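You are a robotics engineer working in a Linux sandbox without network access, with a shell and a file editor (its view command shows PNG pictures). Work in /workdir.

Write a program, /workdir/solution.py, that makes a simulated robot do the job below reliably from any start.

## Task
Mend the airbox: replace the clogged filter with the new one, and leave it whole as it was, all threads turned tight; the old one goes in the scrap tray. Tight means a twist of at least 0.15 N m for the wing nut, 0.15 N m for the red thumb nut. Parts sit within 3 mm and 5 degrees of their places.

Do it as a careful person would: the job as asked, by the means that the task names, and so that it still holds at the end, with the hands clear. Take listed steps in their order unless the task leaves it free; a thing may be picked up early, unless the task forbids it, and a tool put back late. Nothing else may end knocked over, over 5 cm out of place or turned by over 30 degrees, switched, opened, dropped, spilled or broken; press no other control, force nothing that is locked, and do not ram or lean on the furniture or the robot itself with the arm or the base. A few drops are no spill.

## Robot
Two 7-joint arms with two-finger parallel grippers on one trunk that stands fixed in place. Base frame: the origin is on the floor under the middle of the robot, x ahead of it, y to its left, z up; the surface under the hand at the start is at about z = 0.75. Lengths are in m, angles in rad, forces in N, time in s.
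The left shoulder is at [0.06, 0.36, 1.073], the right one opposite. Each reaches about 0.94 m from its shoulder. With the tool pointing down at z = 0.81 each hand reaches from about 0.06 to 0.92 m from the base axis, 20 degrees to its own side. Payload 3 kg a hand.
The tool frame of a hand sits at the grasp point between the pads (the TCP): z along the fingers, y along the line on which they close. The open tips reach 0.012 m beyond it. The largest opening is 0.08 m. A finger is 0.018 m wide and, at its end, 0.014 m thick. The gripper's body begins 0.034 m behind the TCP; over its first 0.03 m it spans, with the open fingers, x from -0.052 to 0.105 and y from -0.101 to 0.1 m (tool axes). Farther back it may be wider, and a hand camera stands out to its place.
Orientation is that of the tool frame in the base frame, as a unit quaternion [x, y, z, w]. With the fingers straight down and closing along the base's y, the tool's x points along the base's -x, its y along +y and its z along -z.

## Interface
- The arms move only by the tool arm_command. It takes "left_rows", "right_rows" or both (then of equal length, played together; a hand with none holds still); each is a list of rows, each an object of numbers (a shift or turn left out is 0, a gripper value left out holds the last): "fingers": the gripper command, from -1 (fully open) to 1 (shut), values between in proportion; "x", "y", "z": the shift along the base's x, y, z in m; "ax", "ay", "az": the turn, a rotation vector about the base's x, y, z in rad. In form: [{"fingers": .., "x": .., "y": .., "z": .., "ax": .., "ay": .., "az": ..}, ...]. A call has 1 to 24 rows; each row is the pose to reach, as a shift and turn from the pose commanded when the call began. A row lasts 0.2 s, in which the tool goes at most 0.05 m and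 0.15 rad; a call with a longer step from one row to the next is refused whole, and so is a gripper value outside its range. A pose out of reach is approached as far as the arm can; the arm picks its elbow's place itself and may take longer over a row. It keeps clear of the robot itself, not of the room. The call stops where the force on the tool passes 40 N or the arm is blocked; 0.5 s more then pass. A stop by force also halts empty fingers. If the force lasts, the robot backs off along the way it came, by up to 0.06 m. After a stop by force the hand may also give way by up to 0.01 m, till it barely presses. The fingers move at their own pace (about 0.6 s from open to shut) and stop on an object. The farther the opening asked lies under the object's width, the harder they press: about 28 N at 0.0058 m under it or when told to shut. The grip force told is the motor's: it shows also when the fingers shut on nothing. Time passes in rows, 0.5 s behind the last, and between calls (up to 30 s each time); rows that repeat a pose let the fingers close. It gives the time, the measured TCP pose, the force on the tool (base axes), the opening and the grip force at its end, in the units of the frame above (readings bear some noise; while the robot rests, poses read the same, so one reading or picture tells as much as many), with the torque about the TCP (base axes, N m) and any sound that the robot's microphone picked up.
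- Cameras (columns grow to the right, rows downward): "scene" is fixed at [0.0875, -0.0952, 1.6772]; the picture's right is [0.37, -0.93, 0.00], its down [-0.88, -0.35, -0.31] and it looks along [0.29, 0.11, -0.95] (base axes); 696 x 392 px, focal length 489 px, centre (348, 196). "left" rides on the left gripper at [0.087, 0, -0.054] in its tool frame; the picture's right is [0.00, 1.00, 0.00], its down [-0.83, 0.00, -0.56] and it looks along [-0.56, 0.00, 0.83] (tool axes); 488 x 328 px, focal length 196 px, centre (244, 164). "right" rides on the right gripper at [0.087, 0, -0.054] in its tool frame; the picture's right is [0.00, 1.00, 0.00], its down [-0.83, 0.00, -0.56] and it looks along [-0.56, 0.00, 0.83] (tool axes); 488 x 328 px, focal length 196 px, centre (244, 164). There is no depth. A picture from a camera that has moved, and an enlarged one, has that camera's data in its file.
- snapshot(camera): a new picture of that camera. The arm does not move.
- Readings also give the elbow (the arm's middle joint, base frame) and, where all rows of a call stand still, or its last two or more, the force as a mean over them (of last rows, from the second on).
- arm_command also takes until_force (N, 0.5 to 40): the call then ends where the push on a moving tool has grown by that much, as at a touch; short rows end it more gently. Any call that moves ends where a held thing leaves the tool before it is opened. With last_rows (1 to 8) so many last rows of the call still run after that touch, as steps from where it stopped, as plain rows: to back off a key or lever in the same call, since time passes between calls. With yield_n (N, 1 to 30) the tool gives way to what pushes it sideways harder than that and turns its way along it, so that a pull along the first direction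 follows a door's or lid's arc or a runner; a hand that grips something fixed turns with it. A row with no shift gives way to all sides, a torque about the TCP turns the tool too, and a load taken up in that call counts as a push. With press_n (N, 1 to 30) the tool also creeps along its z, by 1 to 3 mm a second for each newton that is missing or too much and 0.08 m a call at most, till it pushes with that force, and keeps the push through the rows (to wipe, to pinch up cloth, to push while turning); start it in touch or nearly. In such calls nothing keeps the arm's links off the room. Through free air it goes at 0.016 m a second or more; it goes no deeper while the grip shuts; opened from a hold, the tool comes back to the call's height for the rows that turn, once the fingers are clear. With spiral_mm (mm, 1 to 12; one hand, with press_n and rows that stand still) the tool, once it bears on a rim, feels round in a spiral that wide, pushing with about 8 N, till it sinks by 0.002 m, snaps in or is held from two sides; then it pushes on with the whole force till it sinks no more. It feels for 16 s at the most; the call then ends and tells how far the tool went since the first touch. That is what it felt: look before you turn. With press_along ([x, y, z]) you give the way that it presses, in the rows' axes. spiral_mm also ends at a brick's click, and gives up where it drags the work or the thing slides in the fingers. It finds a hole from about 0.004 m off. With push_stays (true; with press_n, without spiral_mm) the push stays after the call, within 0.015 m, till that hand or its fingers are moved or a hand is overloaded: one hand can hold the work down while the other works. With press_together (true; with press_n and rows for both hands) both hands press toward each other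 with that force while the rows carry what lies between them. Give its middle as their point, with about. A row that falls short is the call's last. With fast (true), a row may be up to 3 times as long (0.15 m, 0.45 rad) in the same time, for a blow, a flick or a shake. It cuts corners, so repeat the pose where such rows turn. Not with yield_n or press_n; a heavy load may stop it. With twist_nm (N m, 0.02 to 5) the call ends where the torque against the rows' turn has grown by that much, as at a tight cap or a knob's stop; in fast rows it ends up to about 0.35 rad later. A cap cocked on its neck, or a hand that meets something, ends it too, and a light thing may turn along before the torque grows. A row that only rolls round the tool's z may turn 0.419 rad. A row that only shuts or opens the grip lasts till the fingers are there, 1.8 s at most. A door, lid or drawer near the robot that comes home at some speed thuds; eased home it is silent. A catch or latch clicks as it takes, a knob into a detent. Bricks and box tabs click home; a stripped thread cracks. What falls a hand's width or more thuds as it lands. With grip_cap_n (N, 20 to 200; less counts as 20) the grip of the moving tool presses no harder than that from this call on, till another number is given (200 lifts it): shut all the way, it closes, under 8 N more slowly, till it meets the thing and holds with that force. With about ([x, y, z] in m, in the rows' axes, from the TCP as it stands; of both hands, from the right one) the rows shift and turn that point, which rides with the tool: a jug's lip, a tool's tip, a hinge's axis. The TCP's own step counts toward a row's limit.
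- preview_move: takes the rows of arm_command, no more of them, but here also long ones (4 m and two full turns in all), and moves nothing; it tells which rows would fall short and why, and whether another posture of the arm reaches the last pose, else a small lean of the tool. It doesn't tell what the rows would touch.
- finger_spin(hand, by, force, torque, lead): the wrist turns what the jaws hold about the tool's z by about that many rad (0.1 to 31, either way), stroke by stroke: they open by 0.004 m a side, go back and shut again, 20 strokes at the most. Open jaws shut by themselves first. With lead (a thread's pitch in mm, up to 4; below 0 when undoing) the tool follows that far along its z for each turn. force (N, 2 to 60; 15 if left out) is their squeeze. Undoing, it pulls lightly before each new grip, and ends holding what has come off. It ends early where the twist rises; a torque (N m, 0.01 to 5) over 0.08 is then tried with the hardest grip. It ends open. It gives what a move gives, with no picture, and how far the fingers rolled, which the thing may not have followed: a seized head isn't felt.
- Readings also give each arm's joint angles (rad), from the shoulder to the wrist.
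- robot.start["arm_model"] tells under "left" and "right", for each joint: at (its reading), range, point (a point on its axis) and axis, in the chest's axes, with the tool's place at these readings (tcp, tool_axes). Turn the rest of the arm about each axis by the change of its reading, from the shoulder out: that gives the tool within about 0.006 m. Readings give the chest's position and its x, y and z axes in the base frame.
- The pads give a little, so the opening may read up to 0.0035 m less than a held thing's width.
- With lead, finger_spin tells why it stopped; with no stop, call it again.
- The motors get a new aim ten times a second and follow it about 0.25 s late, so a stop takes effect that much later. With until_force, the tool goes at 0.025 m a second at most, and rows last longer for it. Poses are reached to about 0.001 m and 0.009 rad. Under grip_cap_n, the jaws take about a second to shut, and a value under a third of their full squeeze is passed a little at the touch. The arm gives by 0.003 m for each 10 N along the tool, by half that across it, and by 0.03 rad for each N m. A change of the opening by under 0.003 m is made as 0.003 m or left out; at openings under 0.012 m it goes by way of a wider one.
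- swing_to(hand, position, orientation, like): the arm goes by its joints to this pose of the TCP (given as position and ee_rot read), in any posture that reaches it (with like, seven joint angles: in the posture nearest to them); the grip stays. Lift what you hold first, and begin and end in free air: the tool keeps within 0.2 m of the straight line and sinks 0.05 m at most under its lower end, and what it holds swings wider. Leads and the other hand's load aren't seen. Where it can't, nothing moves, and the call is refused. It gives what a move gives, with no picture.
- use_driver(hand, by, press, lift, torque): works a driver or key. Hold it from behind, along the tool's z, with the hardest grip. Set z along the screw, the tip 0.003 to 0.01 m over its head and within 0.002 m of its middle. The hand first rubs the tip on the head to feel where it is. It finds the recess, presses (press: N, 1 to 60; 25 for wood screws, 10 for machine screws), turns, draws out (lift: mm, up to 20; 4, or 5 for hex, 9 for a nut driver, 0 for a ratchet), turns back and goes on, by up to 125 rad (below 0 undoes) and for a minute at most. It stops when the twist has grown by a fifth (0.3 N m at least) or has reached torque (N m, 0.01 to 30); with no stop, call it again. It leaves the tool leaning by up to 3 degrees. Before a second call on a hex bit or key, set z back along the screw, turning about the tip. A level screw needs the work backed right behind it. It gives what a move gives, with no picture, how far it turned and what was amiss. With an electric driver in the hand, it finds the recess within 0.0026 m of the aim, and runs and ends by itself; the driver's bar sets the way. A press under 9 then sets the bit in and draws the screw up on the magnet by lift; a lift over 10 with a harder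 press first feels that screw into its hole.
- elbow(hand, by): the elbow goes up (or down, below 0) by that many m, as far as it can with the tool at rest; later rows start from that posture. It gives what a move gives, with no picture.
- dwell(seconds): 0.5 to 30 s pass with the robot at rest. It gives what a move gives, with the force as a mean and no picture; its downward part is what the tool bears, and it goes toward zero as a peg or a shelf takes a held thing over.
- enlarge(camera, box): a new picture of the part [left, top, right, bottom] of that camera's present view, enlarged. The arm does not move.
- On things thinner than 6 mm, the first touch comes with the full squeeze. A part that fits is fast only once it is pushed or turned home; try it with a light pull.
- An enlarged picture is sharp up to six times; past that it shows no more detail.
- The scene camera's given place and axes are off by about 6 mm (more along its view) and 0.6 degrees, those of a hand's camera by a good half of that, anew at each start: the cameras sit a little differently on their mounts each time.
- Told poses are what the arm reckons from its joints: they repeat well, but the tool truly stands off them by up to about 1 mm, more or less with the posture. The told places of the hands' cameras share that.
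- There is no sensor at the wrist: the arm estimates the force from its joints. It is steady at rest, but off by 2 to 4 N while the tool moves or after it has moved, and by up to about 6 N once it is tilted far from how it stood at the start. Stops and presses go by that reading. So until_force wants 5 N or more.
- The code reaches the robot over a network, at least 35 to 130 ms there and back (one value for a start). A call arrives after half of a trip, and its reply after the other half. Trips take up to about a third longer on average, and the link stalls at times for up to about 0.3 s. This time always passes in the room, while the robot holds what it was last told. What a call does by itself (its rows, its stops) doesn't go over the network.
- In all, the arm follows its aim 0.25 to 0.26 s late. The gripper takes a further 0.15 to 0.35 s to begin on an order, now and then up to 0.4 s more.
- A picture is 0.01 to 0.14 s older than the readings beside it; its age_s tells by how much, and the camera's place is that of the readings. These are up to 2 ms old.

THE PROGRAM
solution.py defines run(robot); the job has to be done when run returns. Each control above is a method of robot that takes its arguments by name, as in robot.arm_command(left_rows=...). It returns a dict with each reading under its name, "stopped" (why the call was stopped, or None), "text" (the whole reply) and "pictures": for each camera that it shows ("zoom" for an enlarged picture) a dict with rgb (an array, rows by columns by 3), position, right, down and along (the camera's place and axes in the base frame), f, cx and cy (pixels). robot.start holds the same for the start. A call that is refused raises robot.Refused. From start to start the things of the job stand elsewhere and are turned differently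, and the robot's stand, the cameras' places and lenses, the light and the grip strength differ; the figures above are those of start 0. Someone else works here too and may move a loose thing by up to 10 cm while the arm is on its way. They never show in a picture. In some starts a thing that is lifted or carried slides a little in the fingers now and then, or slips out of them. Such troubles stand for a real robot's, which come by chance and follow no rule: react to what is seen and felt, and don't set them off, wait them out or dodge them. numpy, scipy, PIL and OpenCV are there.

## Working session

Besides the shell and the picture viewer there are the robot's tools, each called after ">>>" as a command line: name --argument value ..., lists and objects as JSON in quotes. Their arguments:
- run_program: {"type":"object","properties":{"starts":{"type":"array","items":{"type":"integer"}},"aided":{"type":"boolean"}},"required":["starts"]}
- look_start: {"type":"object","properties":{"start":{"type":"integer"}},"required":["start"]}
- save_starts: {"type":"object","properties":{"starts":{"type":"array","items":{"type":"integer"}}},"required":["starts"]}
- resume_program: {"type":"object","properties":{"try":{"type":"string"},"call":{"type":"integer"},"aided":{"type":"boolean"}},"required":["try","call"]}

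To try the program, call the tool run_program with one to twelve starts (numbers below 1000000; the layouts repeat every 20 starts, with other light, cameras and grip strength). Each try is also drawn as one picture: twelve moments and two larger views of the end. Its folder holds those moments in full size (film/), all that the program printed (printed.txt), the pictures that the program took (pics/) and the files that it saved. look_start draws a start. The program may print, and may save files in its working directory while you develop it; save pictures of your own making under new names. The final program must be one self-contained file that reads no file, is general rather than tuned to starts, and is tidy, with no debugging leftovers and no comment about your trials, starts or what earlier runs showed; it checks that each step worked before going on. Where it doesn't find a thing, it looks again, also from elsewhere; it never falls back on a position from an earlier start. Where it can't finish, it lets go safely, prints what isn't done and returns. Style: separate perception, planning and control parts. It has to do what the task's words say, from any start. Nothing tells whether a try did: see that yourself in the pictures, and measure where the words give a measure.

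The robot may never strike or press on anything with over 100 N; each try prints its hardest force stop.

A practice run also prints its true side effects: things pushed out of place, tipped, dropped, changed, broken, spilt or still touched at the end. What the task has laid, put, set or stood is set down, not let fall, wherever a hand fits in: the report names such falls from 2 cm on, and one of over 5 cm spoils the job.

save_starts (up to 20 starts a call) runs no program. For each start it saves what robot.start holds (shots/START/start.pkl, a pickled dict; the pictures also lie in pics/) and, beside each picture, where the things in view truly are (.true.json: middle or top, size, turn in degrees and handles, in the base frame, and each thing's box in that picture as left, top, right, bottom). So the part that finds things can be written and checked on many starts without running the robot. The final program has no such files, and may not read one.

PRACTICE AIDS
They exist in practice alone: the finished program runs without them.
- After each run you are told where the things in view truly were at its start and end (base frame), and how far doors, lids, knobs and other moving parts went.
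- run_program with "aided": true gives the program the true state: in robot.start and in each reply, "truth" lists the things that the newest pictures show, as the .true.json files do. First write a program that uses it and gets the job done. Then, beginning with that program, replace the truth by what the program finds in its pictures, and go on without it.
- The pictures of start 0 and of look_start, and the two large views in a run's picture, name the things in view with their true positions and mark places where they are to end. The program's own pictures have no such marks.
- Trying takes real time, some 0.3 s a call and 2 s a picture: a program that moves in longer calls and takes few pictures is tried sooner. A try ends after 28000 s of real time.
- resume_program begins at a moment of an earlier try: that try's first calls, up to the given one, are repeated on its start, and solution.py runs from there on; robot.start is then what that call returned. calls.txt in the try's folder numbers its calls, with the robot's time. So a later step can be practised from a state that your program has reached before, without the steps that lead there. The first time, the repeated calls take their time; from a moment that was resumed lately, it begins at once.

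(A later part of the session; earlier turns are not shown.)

View /workdir/start0/pics/000_scene.png

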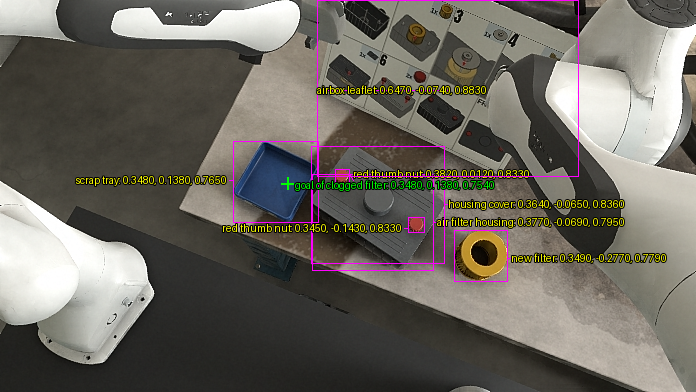

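```bash
cd /workdir && cat dev/bundle.py dev/io_.py; for s in 23 31 32 36; do echo == $s; tail -n 14 runs/023_start$s/log.txt | cut -c1-220; done; ls runs/023_start23
```

```text
import sys,glob; sys.path.insert(0,'/workdir/dev')
from io_ import *; from percept import *; from viz import *
MOUNT=Pose((0.0866,0,-0.0536),np.array([[0,1,0],[-0.8259,0,-0.5638],[-0.5638,0,0.8259]]).T)
def mk(p,err=None,w=0.08):
    v=View(load(p),err); v.tool=v.told*MOUNT.inverse(); v.blockers=[(fingers_model(w),v.tool)]; v.riders=list(v.blockers); return v
def bundle(views,scene,P,free,rounds=((0.002,0.0015,0.001),(0.0007,0.0005,0.0004,0.0003),(0.0003,0.0002,0.0002))):
    """scene(P,i,view)->[(model,pose)]; P has ex,ey,ez,rx,ry,rz,fs"""
    f0=[v.f for v in views]
    def setcam(P):
        e=Pose((P['ex'],P['ey'],P['ez']),turn((P['rx'],P['ry'],P['rz'])))
        for v,f in zip(views,f0): v.pose=v.told*e; v.f=f*(1+P.get('fs',0))
    def alle(m,p,v): return joined([m.edges]+[f for s in m.solids for f in s.flanks(p.local(v.pose.p))])
    for rs in rounds:
        setcam(P); masks=[]
        for i,v in enumerate(views):
            items=scene(P,i,v); mm=[]
            for m,p in items:
                pts,_=alle(m,p,v); w=p.apply(pts); k=v.shows(w)&~m.hides(p,w,v.pose.p,-0.0003)
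                for o,q in items+v.blockers:
                    if o is not m: k&=~o.hides(q,w,v.pose.p,0.0004 if (o,q) in v.blockers else -0.0002)
                mm.append(k)
            masks.append(mm)
        def place(x):
            Q=dict(P); 
            for n,d in zip(free,x): Q[n]+=d
            setcam(Q); out=[]
            for i,v in enumerate(views):
                for (m,p),k in zip(scene(Q,i,v),masks[i]):
                    pts,t=alle(m,p,v)
                    if len(k)==len(pts) and k.sum()>3: out.append((v,p.apply(pts[k]),t[k]@p.R.T))
            return out
        x=solve_edges(place,len(free),rs)
        for n,d in zip(free,x): P[n]+=d
    setcam(P); return P
def show(P,free): print(' '.join(f'{n}={P[n]*1000:.2f}' for n in free))
def drawall(v,items,S=1):
    keep=v.blockers; v.blockers=keep+items; im=draw(v,items,S); v.blockers=keep; return im
CAM=['ex','ey','ez','rx','ry','rz']
import json,numpy as np,cv2,glob
np.set_printoptions(precision=4,suppress=True,linewidth=160)
def load(p):
    c=json.load(open(p[:-4]+'.json'))
    for k in('position','right','down','along'): c[k]=np.array(c[k])
    c['rgb']=cv2.imread(p)[...,::-1].copy(); return c
def ray(c,u,v): return c['along']+(u-c['cx'])/c['f']*c['right']+(v-c['cy'])/c['f']*c['down']
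def hit(c,u,v,val,ax=2):
    d=ray(c,u,v); return c['position']+d*(val-c['position'][ax])/d[ax]
def tri(obs):
    A=np.zeros((3,3)); b=np.zeros(3)
    for c,u,v in obs:
        d=ray(c,u,v); d/=np.linalg.norm(d); M=np.eye(3)-np.outer(d,d); A+=M; b+=M@c['position']
    return np.linalg.solve(A,b)
== 23
  c146 t218 n3  p[0.4369, -0.2302, 0.9185] y0.00 F[1.0, 0.4, 0.4] Mz0.14 w0.0361 g0.0 q-0.2,-0.8  
  c147 t220 n3  p[0.4336, -0.2301, 0.9184] y-0.00 F[-0.8, -0.2, 0.7] Mz0.18 w0.0361 g0.0 q-0.1,-0.9  
sight c149 right thumb nut at[0.4365, -0.2301, 0.75] yaw96.6 err[ 0.53  0.9  -2.  ] tyaw71.0 tilt83 0.6218
  c150 t221 n2  p[0.4337, -0.2301, 0.9703] y0.00 F[-0.9, -0.4, -0.8] Mz0.25 w0.0361 g0.0 q-0.2,-0.8  
  c151 t224 n10  p[0.3342, 0.0464, 0.9699] y-0.01 F[-1.3, -1.3, -0.6] Mz0.15 w0.0361 g0.1 q-0.0,-0.4  
  c152 t225 n0 {'hand': 'right', 'position': [0.33433193101331565, 0.04618374407473241, 0.97], 'like': [0.9767796410986928, 0.0, 0.0, 2.386, 0.0, 0.785, 0.9767796410986928], 'orientation': [0.0, 1.0, 0.0, 0.0]} p[0.3344,
straightened c152 [ 0.98 -0.03 -0.01  2.39  0.01  0.78  0.97]
  c153 t228 n10  p[0.4363, -0.2306, 0.97] y-1.05 F[-0.4, -1.4, 0.2] Mz-0.08 w0.0361 g0.0 q-0.3,-0.2  
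  c154 t229 n6  p[0.4366, -0.2298, 0.8108] y-1.05 F[-0.8, -1.0, 0.4] Mz0.18 w0.0361 g0.0 q0.2,-0.2  
sight c156 right thumb nut at[0.4269, -0.2414, 0.75] yaw96.6 err[ -9.15 -10.39  -2.  ] tyaw71.0 tilt83 0.2991
  c157 t231 n4  p[0.4359, -0.2302, 0.9184] y-1.05 F[-0.7, -0.9, 0.5] Mz0.1 w0.0361 g0.0 q-0.2,-0.2  
  c158 t232 n3  p[0.4362, -0.2301, 0.9188] y-0.00 F[-2.1, -1.5, 0.4] Mz0.17 w0.0361 g0.2 q-0.2,-0.3  
  c159 t233 n3  p[0.4332, -0.2297, 0.919] y0.00 F[-0.6, -0.6, 1.0] Mz0.11 w0.0361 g0.0 q-0.1,-0.3  
sight c161 right thumb nut at[0.4369, -0.2306, 0.75] yaw96.6 err[ 0.89  0.42 -2.  ] tyaw71.0 tilt83 0.6435
== 31
  c327 t538 n1  p[0.4923, -0.2066, 0.8022] y-0.00 F[-0.1, -2.9, 1.0] Mz0.07 w0.0438 g0.0 q0.3,0.0  
  c328 t539 n1  p[0.4917, -0.2064, 0.7891] y-0.00 F[-0.6, -2.4, -0.1] Mz-0.03 w0.0438 g0.2 q0.3,0.0  
  c329 t541 n6 {'until_force': 8} p[0.4917, -0.2064, 0.7696] y-0.00 F[-1.2, -1.7, 1.0] Mz-0.04 w0.0438 g0.1 q0.4,0.0 STOP row 6 : force on tool changed by as much as was asked; comma 
  c330 t542 n2  p[0.4918, -0.2064, 0.8119] y0.00 F[-1.5, -1.7, -1.2] Mz-0.05 w0.0438 g0.0 q0.3,0.0  
sight c332 end plate at[0.4914, -0.2063, 0.75] yaw-13.1 err[ 3.38  0.74 -3.5 ] tyaw-22.0 tilt5 0.5492
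  c333 t543 n1  p[0.4913, -0.2062, 0.8019] y0.00 F[-1.6, -0.8, -0.7] Mz-0.07 w0.0438 g0.0 q0.3,0.0  
  c334 t544 n1  p[0.4915, -0.2061, 0.7896] y0.00 F[-0.1, -1.1, 0.7] Mz-0.04 w0.0438 g0.0 q0.3,0.0  
  c335 t546 n6 {'until_force': 8} p[0.491, -0.2063, 0.7701] y0.00 F[-1.0, -1.0, 1.7] Mz-0.02 w0.0438 g0.2 q0.4,0.0 STOP row 6 : force on tool changed by as much as was asked; comma 
  c336 t547 n2  p[0.4906, -0.2063, 0.8117] y0.00 F[-0.5, -2.0, -2.6] Mz-0.13 w0.0438 g0.0 q0.3,0.0  
sight c338 end plate at[0.4916, -0.2061, 0.75] yaw-13.1 err[ 3.6   0.89 -3.5 ] tyaw-22.0 tilt5 0.5569
  c339 t548 n1  p[0.4918, -0.2061, 0.8014] y0.00 F[-0.2, -1.9, 0.3] Mz-0.02 w0.0438 g0.1 q0.3,0.0  
  c340 t548 n1  p[0.492, -0.206, 0.7889] y0.00 F[-1.5, -1.4, 1.0] Mz-0.01 w0.0438 g0.1 q0.3,0.0  
  c341 t550 n6 {'until_force': 8} p[0.4916, -0.2061, 0.7697] y0.01 F[-1.1, -1.7, 0.3] Mz-0.04 w0.0438 g0.0 q0.4,0.0 STOP row 6 : force on tool changed by as much as was asked; comma 
  c342 t551 n2  p[0.4917, -0.206, 0.8121] y-0.01 F[-0.8, -1.3, -2.0] Mz0.02 w0.0438 g0.1 q0.3,0.0  
== 32
  c337 t578 n1  p[0.4096, -0.4707, 0.7878] y0.58 F[-0.7, -0.9, 0.4] Mz-0.02 w0.0434 g0.1 q0.2,0.0  
  c338 t580 n6 {'until_force': 8} p[0.4104, -0.4707, 0.7652] y0.58 F[-2.0, 0.4, 0.8] Mz-0.14 w0.0434 g0.0 q0.3,0.0  
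  c339 t582 n1  p[0.4104, -0.4708, 0.7651] y0.58 F[-1.5, 0.5, 1.1] Mz-0.13 w0.0 g22.9 q0.3,0.0  
  c340 t583 n1  p[0.4104, -0.4708, 0.7651] y0.58 F[-1.5, 0.5, 1.0] Mz-0.13 w0.0463 g0.1 q0.3,0.0  
  c341 t584 n4  p[0.4097, -0.4701, 0.8103] y0.58 F[-0.3, -0.9, -1.6] Mz-0.23 w0.0463 g0.0 q0.1,0.0  
STALE c342 wing nut [ 0.41 -0.47] -> [0.451, -0.54, 0.758] 135.0 0
sight c342 wing nut at[0.4089, -0.4739, 0.75] yaw-48.4 err[-42.07  66.08   0.  ] tyaw225.0 tilt0 0.0787
  c343 t586 n4  p[0.4099, -0.4704, 0.9158] y0.58 F[-0.5, 1.0, -2.5] Mz-0.3 w0.0463 g0.0 q-0.3,0.0  
  c344 t588 n3  p[0.407, -0.4722, 0.9157] y0.53 F[1.7, 0.1, -1.6] Mz-0.28 w0.0463 g0.1 q-0.2,0.1  
sight c346 wing nut at[0.4521, -0.5403, 0.75] yaw44.5 err[ 1.09 -0.28  0.  ] tyaw225.0 tilt0 0.5597
  c347 t590 n2  p[0.4065, -0.4718, 0.9689] y0.53 F[1.2, 0.0, -0.5] Mz-0.2 w0.0463 g0.2 q-0.3,0.1  
  c348 t594 n14  p[0.4657, -0.0731, 0.9694] y0.00 F[0.0, -1.3, -1.0] Mz-0.15 w0.0463 g0.1 q-0.0,0.7  
  c349 t597 n0 {'hand': 'right', 'position': [0.466499887151618, -0.07225741083692058, 0.97], 'like': [0.6159777086689879, 0.0, 0.0, 2.372, 0.0, 0.775, 0.6159777086689879], 'orientation': [0.0, 1.0, 0.0, 0.0]} p[0.4662, 
straightened c349 [-0.06 -0.01  0.68  2.37  0.01  0.78  0.61]
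== 36
  c464 t754 n1  p[0.4602, -0.1794, 0.8957] y0.00 F[0.8, -1.8, -0.6] Mz-0.06 w0.0359 g0.0 q-0.0,0.1  
  c465 t755 n3  p[0.4607, -0.1793, 0.8359] y0.00 F[0.4, -2.0, 1.8] Mz0.01 w0.0359 g0.1 q0.2,0.1 STOP row 3 : force on tool passed its limit at 40 N (readings are 
  c466 t757 n5  p[0.4599, -0.1793, 0.9699] y0.00 F[2.0, -0.6, -0.8] Mz0.05 w0.0359 g0.0 q-0.2,0.1  
  c467 t758 n5  p[0.4562, -0.0443, 0.97] y0.00 F[2.3, -0.5, -1.1] Mz-0.02 w0.0359 g0.0 q0.0,0.2  
  c468 t759 n0 {'hand': 'right', 'position': [0.45626859167825884, -0.0451348019257993, 0.97], 'like': [0.671424377025668, 0.0, 0.0, 2.327, 0.0, 0.805, 0.671424377025668], 'orientation': [0.0, 1.0, 0.0, 0.0]} p[0.4563, -
straightened c468 [ 0.46  0.01  0.21  2.34 -0.    0.79  0.67]
  c469 t761 n5  p[0.4604, -0.1791, 0.9704] y0.00 F[1.2, -0.2, -1.2] Mz-0.08 w0.0359 g0.1 q-0.2,0.1  
  c470 t763 n6  p[0.462, -0.1782, 0.8357] y0.01 F[-0.3, -0.7, 2.3] Mz-0.1 w0.0359 g0.0 q0.2,0.1 STOP row 6 : force on tool passed its limit at 45 N (readings are 
  c471 t764 n2  p[0.4615, -0.1789, 0.8824] y0.01 F[0.9, -0.8, -2.2] Mz-0.06 w0.0359 g0.2 q0.0,0.1  
  c472 t765 n1  p[0.4612, -0.179, 0.8841] y-0.00 F[0.3, -0.5, -2.2] Mz-0.11 w0.0359 g0.2 q0.0,0.1  
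  c473 t766 n3  p[0.4608, -0.1793, 0.836] y-0.00 F[0.5, 1.2, 1.0] Mz0.07 w0.0359 g0.0 q0.2,0.1 STOP row 3 : force on tool passed its limit at 40 N (readings are 
  c474 t767 n2  p[0.4602, -0.1796, 0.8958] y-0.00 F[0.2, -0.8, -0.9] Mz-0.14 w0.0359 g0.1 q0.0,0.1  
  c475 t768 n1  p[0.4604, -0.1794, 0.8957] y-0.00 F[0.2, -0.8, -1.1] Mz-0.14 w0.0359 g0.0 q0.0,0.1  
  c476 t769 n3  p[0.461, -0.1791, 0.8358] y-0.00 F[-0.1, -2.5, 4.0] Mz0.12 w0.0359 g0.0 q0.2,0.1 STOP row 3 : force on tool passed its limit at 40 N (readings are 
calls.txt
film
film.png
log.txt
pics
printed.txt
solution.py
states.pkl
views.pkl
```

```bash
cd /workdir && for f in t17 t18 t19 t4 percept; do echo "--- $f"; cat dev/$f.py; done; grep -h "^sight" runs/023_start3[0-9]/log.txt | awk '{n=$3" "$4; s=$NF; a[n]=a[n]" "substr(s,3,2)} END{for(k in a) print k":"substr(a[k],1,330)}' | grep -v "at\[" 
```

```text
--- t17
import sys,time; sys.path.insert(0,'dev')
from rec import *; from viz import *
from multiprocessing import Pool
def job(d):
    r=Run(d); tags=sorted(r.R)[:14]; vs=[r.view(t) for t in tags]
    for v in vs: v.pose=v.told; v.blockers=list(v.riders)
    m=W.cover.model
    box,score=find_closed_box(m,vs[:2])
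    tp=truth_pose(vs[4],W.cover,box.p)
    t0=time.process_time()
    err,b,least=calibrate(vs[:6]+vs[10:],vs[6:8],vs[8:10],m,box)
    return f"{d[5:]:12s} s{score:.2f} d0{np.round((box.p-tp.p)[:2]*1e3,1)} d{np.round((b.p-tp.p)[:2]*1e3,1)} e{np.round(err.p*1e3,1)} r{np.round(np.degrees(turn_vector(err.R)),2)} L"+f'{least:.2f}'+f' t{time.process_time()-t0:.1f}'
if __name__=='__main__':
    with Pool(2) as p:
        for o in p.map(job,sorted(glob.glob('runs/01[45]_start*'))): print(o)
--- t18
import sys; sys.path.insert(0,'dev')
from rec import *
r=Run('015_start18'); tags=sorted(r.R); v=r.view(tags[-1]); vs=[r.view(t) for t in tags[:2]]
for n,p,R in v.rec['others']: THINGS[n].pose=Pose(p,R); print(n,p,round(np.degrees(Pose(p,R).yaw)))
W.corner,_=find_bench_corner(vs,W.housing.pose,W.tray.pose); print(W.corner.p,W.corner.yaw)
W.cover.pose=Pose.level(0.3769,-0.4706,0.75,-0.026)
B=hand_balls(0.074)
for pl in [(0.3514,-0.418,0.9048,0),(0.3769,-0.4706,0.9048,0),(0.3769,-0.4706,0.815,0),(0.3769,-0.4706,0.77,0),(0.3769,-0.4706,0.9048,np.pi),(0.3769,-0.4706,0.77,np.pi)]:
    print(pl,clearance(W,W.obstacles(but=W.cover),B,pl),np.linalg.norm(np.array(pl[:2])-SHOULDER))
print(W.corner.apply(CRASH_BAR))
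--- t19
import sys; sys.path.insert(0,'dev')
from rec import *
from multiprocessing import Pool
def job(d):
    r=Run(d); out=[]; L=r.log; last=None
    if d.endswith(('13','14')): return out
    for l in L:
        if l.startswith('fit '): last='fit'
        if l.startswith('down '): last=None
        if not l.startswith('hold '): continue
        tag=int(l.split()[1][1:]); name=re.match(r'hold c\d+ (.*?) at',l).group(1); th=THINGS[name]
        vs=[r.view(tag)]
        t=tag-1
        while t not in r.R or 'zoom' in r.F[t]: t-=1
        vs=[r.view(t)]+vs; v=vs[0]; exp=v.riders[1][1]
        p=eval(re.search(r'at(\[.*?\])',l).group(1)); yaw=float(re.search(r'yaw([-\d.]+)',l).group(1))
        free=Pose.level(*p,np.radians(yaw)); tp=truth_pose(v,th,free.p)
        if abs(free.p[2]-exp.p[2])>.0025 or 'r[ 0.  -' in l and 0: continue
        ray=free.p+[0,0,th.model.height*.8]-v.pose.p; s=free.moved(ray*(exp.p[2]-free.p[2])/ray[2])
        snap=refine(th.model,s,vs,ON_A_LEVEL if th.model.symmetry else ON_A_LEVEL_ROUND,0.0006)
        f=lambda q:(Pose.level(0,0,0,v.tool.yaw).R.T@(q.p-tp.p))*1e3
        out.append((name.split()[-2 if 'nut' in name else -1],*f(free),*f(snap)))
    return out
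if __name__=='__main__':
    with Pool(2) as p: o=sum(p.map(job,sorted(glob.glob('runs/01[45]_start*'))),[])
    np.set_printoptions(precision=2)
    for n in sorted({x[0] for x in o}):
        a=np.array([x[1:] for x in o if x[0]==n]); print(n,len(a),'med',np.median(a,0),'sd',a.std(0))
--- t4
from bundle import *
import json
def truth(f):
    return json.load(open(f[:-4]+'.true.json'))['things']
def T0(st):
    T={}
    for c in('scene','left','right'):
        for t in json.load(open(f'shots/{st%20}/pics/000_{c}.true.json'))['things']:
            if 'centre' in t: T[t['name']]=t
    return T
def leaf(P):
    a=np.array([P['fx'],0,0]); b=np.array([P['tx'],0,.265]); w=np.array([0,.21,0])
    return Model([],[line(a-w,a+w,40),line(b-w,b+w,40),line(a-w,b-w,30),line(a+w,b+w,30)],.265,.2)
if __name__=='__main__':
  ims=[]
  for st in (0,3,4):
    T=T0(st)['airbox leaflet']
    V=[mk(f) for f in sorted(glob.glob(f'runs/011_start{st}/pics/*right.png'))[1:3]]
    S=View(load(glob.glob(f'runs/011_start{st}/pics/*scene.png')[0].replace('000','009') ))
    P=dict(ex=0,ey=0,ez=0,rx=0,ry=0,rz=0,x=T['centre'][0],y=T['centre'][1],a=np.radians(T['yaw']+90),fx=-.0965,tx=0.0)
    sc=lambda P,i,v:[(leaf(P),Pose.level(P['x'],P['y'],.75,P['a']))]
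    free=['fx','tx','y']
    P=bundle(V,sc,P,free,((.01,.008,.006,.004),(.003,.002,.002)));show(P,free)
    ims+=[drawall(v,sc(P,0,v)) for v in V+[S]]
  save(ims,3)
--- percept
import glob as _g
for _f in sorted(_g.glob('/workdir/src/[1234]_*.py')): exec(compile(open(_f).read(),_f,'exec'))
clogged filter: 73 83 74 80 73 76 81 85 72 74 68 73 68 73 78 84 73 80 74 79
end plate: 69 70 69 66 71 80 70 62 57 54 55 53 54 55 68 71 67 66 73 83 05 77 80 71 68 64 75 69 68 83 81 68 69 76 77 68 70 81 80 69 67 77 76 66 70 68 79 71
right thumb: 75 72 76 65 73 70 82 80 80 82 79 78 73 70 77 79 67 67 71 77 78 80 82 79 74 78 78 79 79 78 79 76 78 78 07 83 65 64 53 61 80 64 82 79 81 81 79 78 77 75 77 78 77 78
wing nut: 82 73 83 83 82 82 81 77 79 80 70 78 76 07 55 79 81 84 79 81 81 80 72 76 76 81 81 81 75 78 77 82 83 81 74 78 78 83 83 66 73 82 82 60 68 81 74 81 82 82 83 81 78 84 79 80 83
left thumb: 69 65 69 80 68 69 79 77 81 81 77 75 65 59 81 79 77 78 64 63 79 75 78 77 79 79 77 76 77 79 75 75 74 70 76 59 54 79 78 54 54 76 73 76 80 74 74 71 69 78 79 70 70
scrap tray: 70 67 67 76 72 65 67 79 55 76
new filter: 87 87 90 87 90 86 87 90 90 85 88 83 88 84 88 89 90 87 91 86
```

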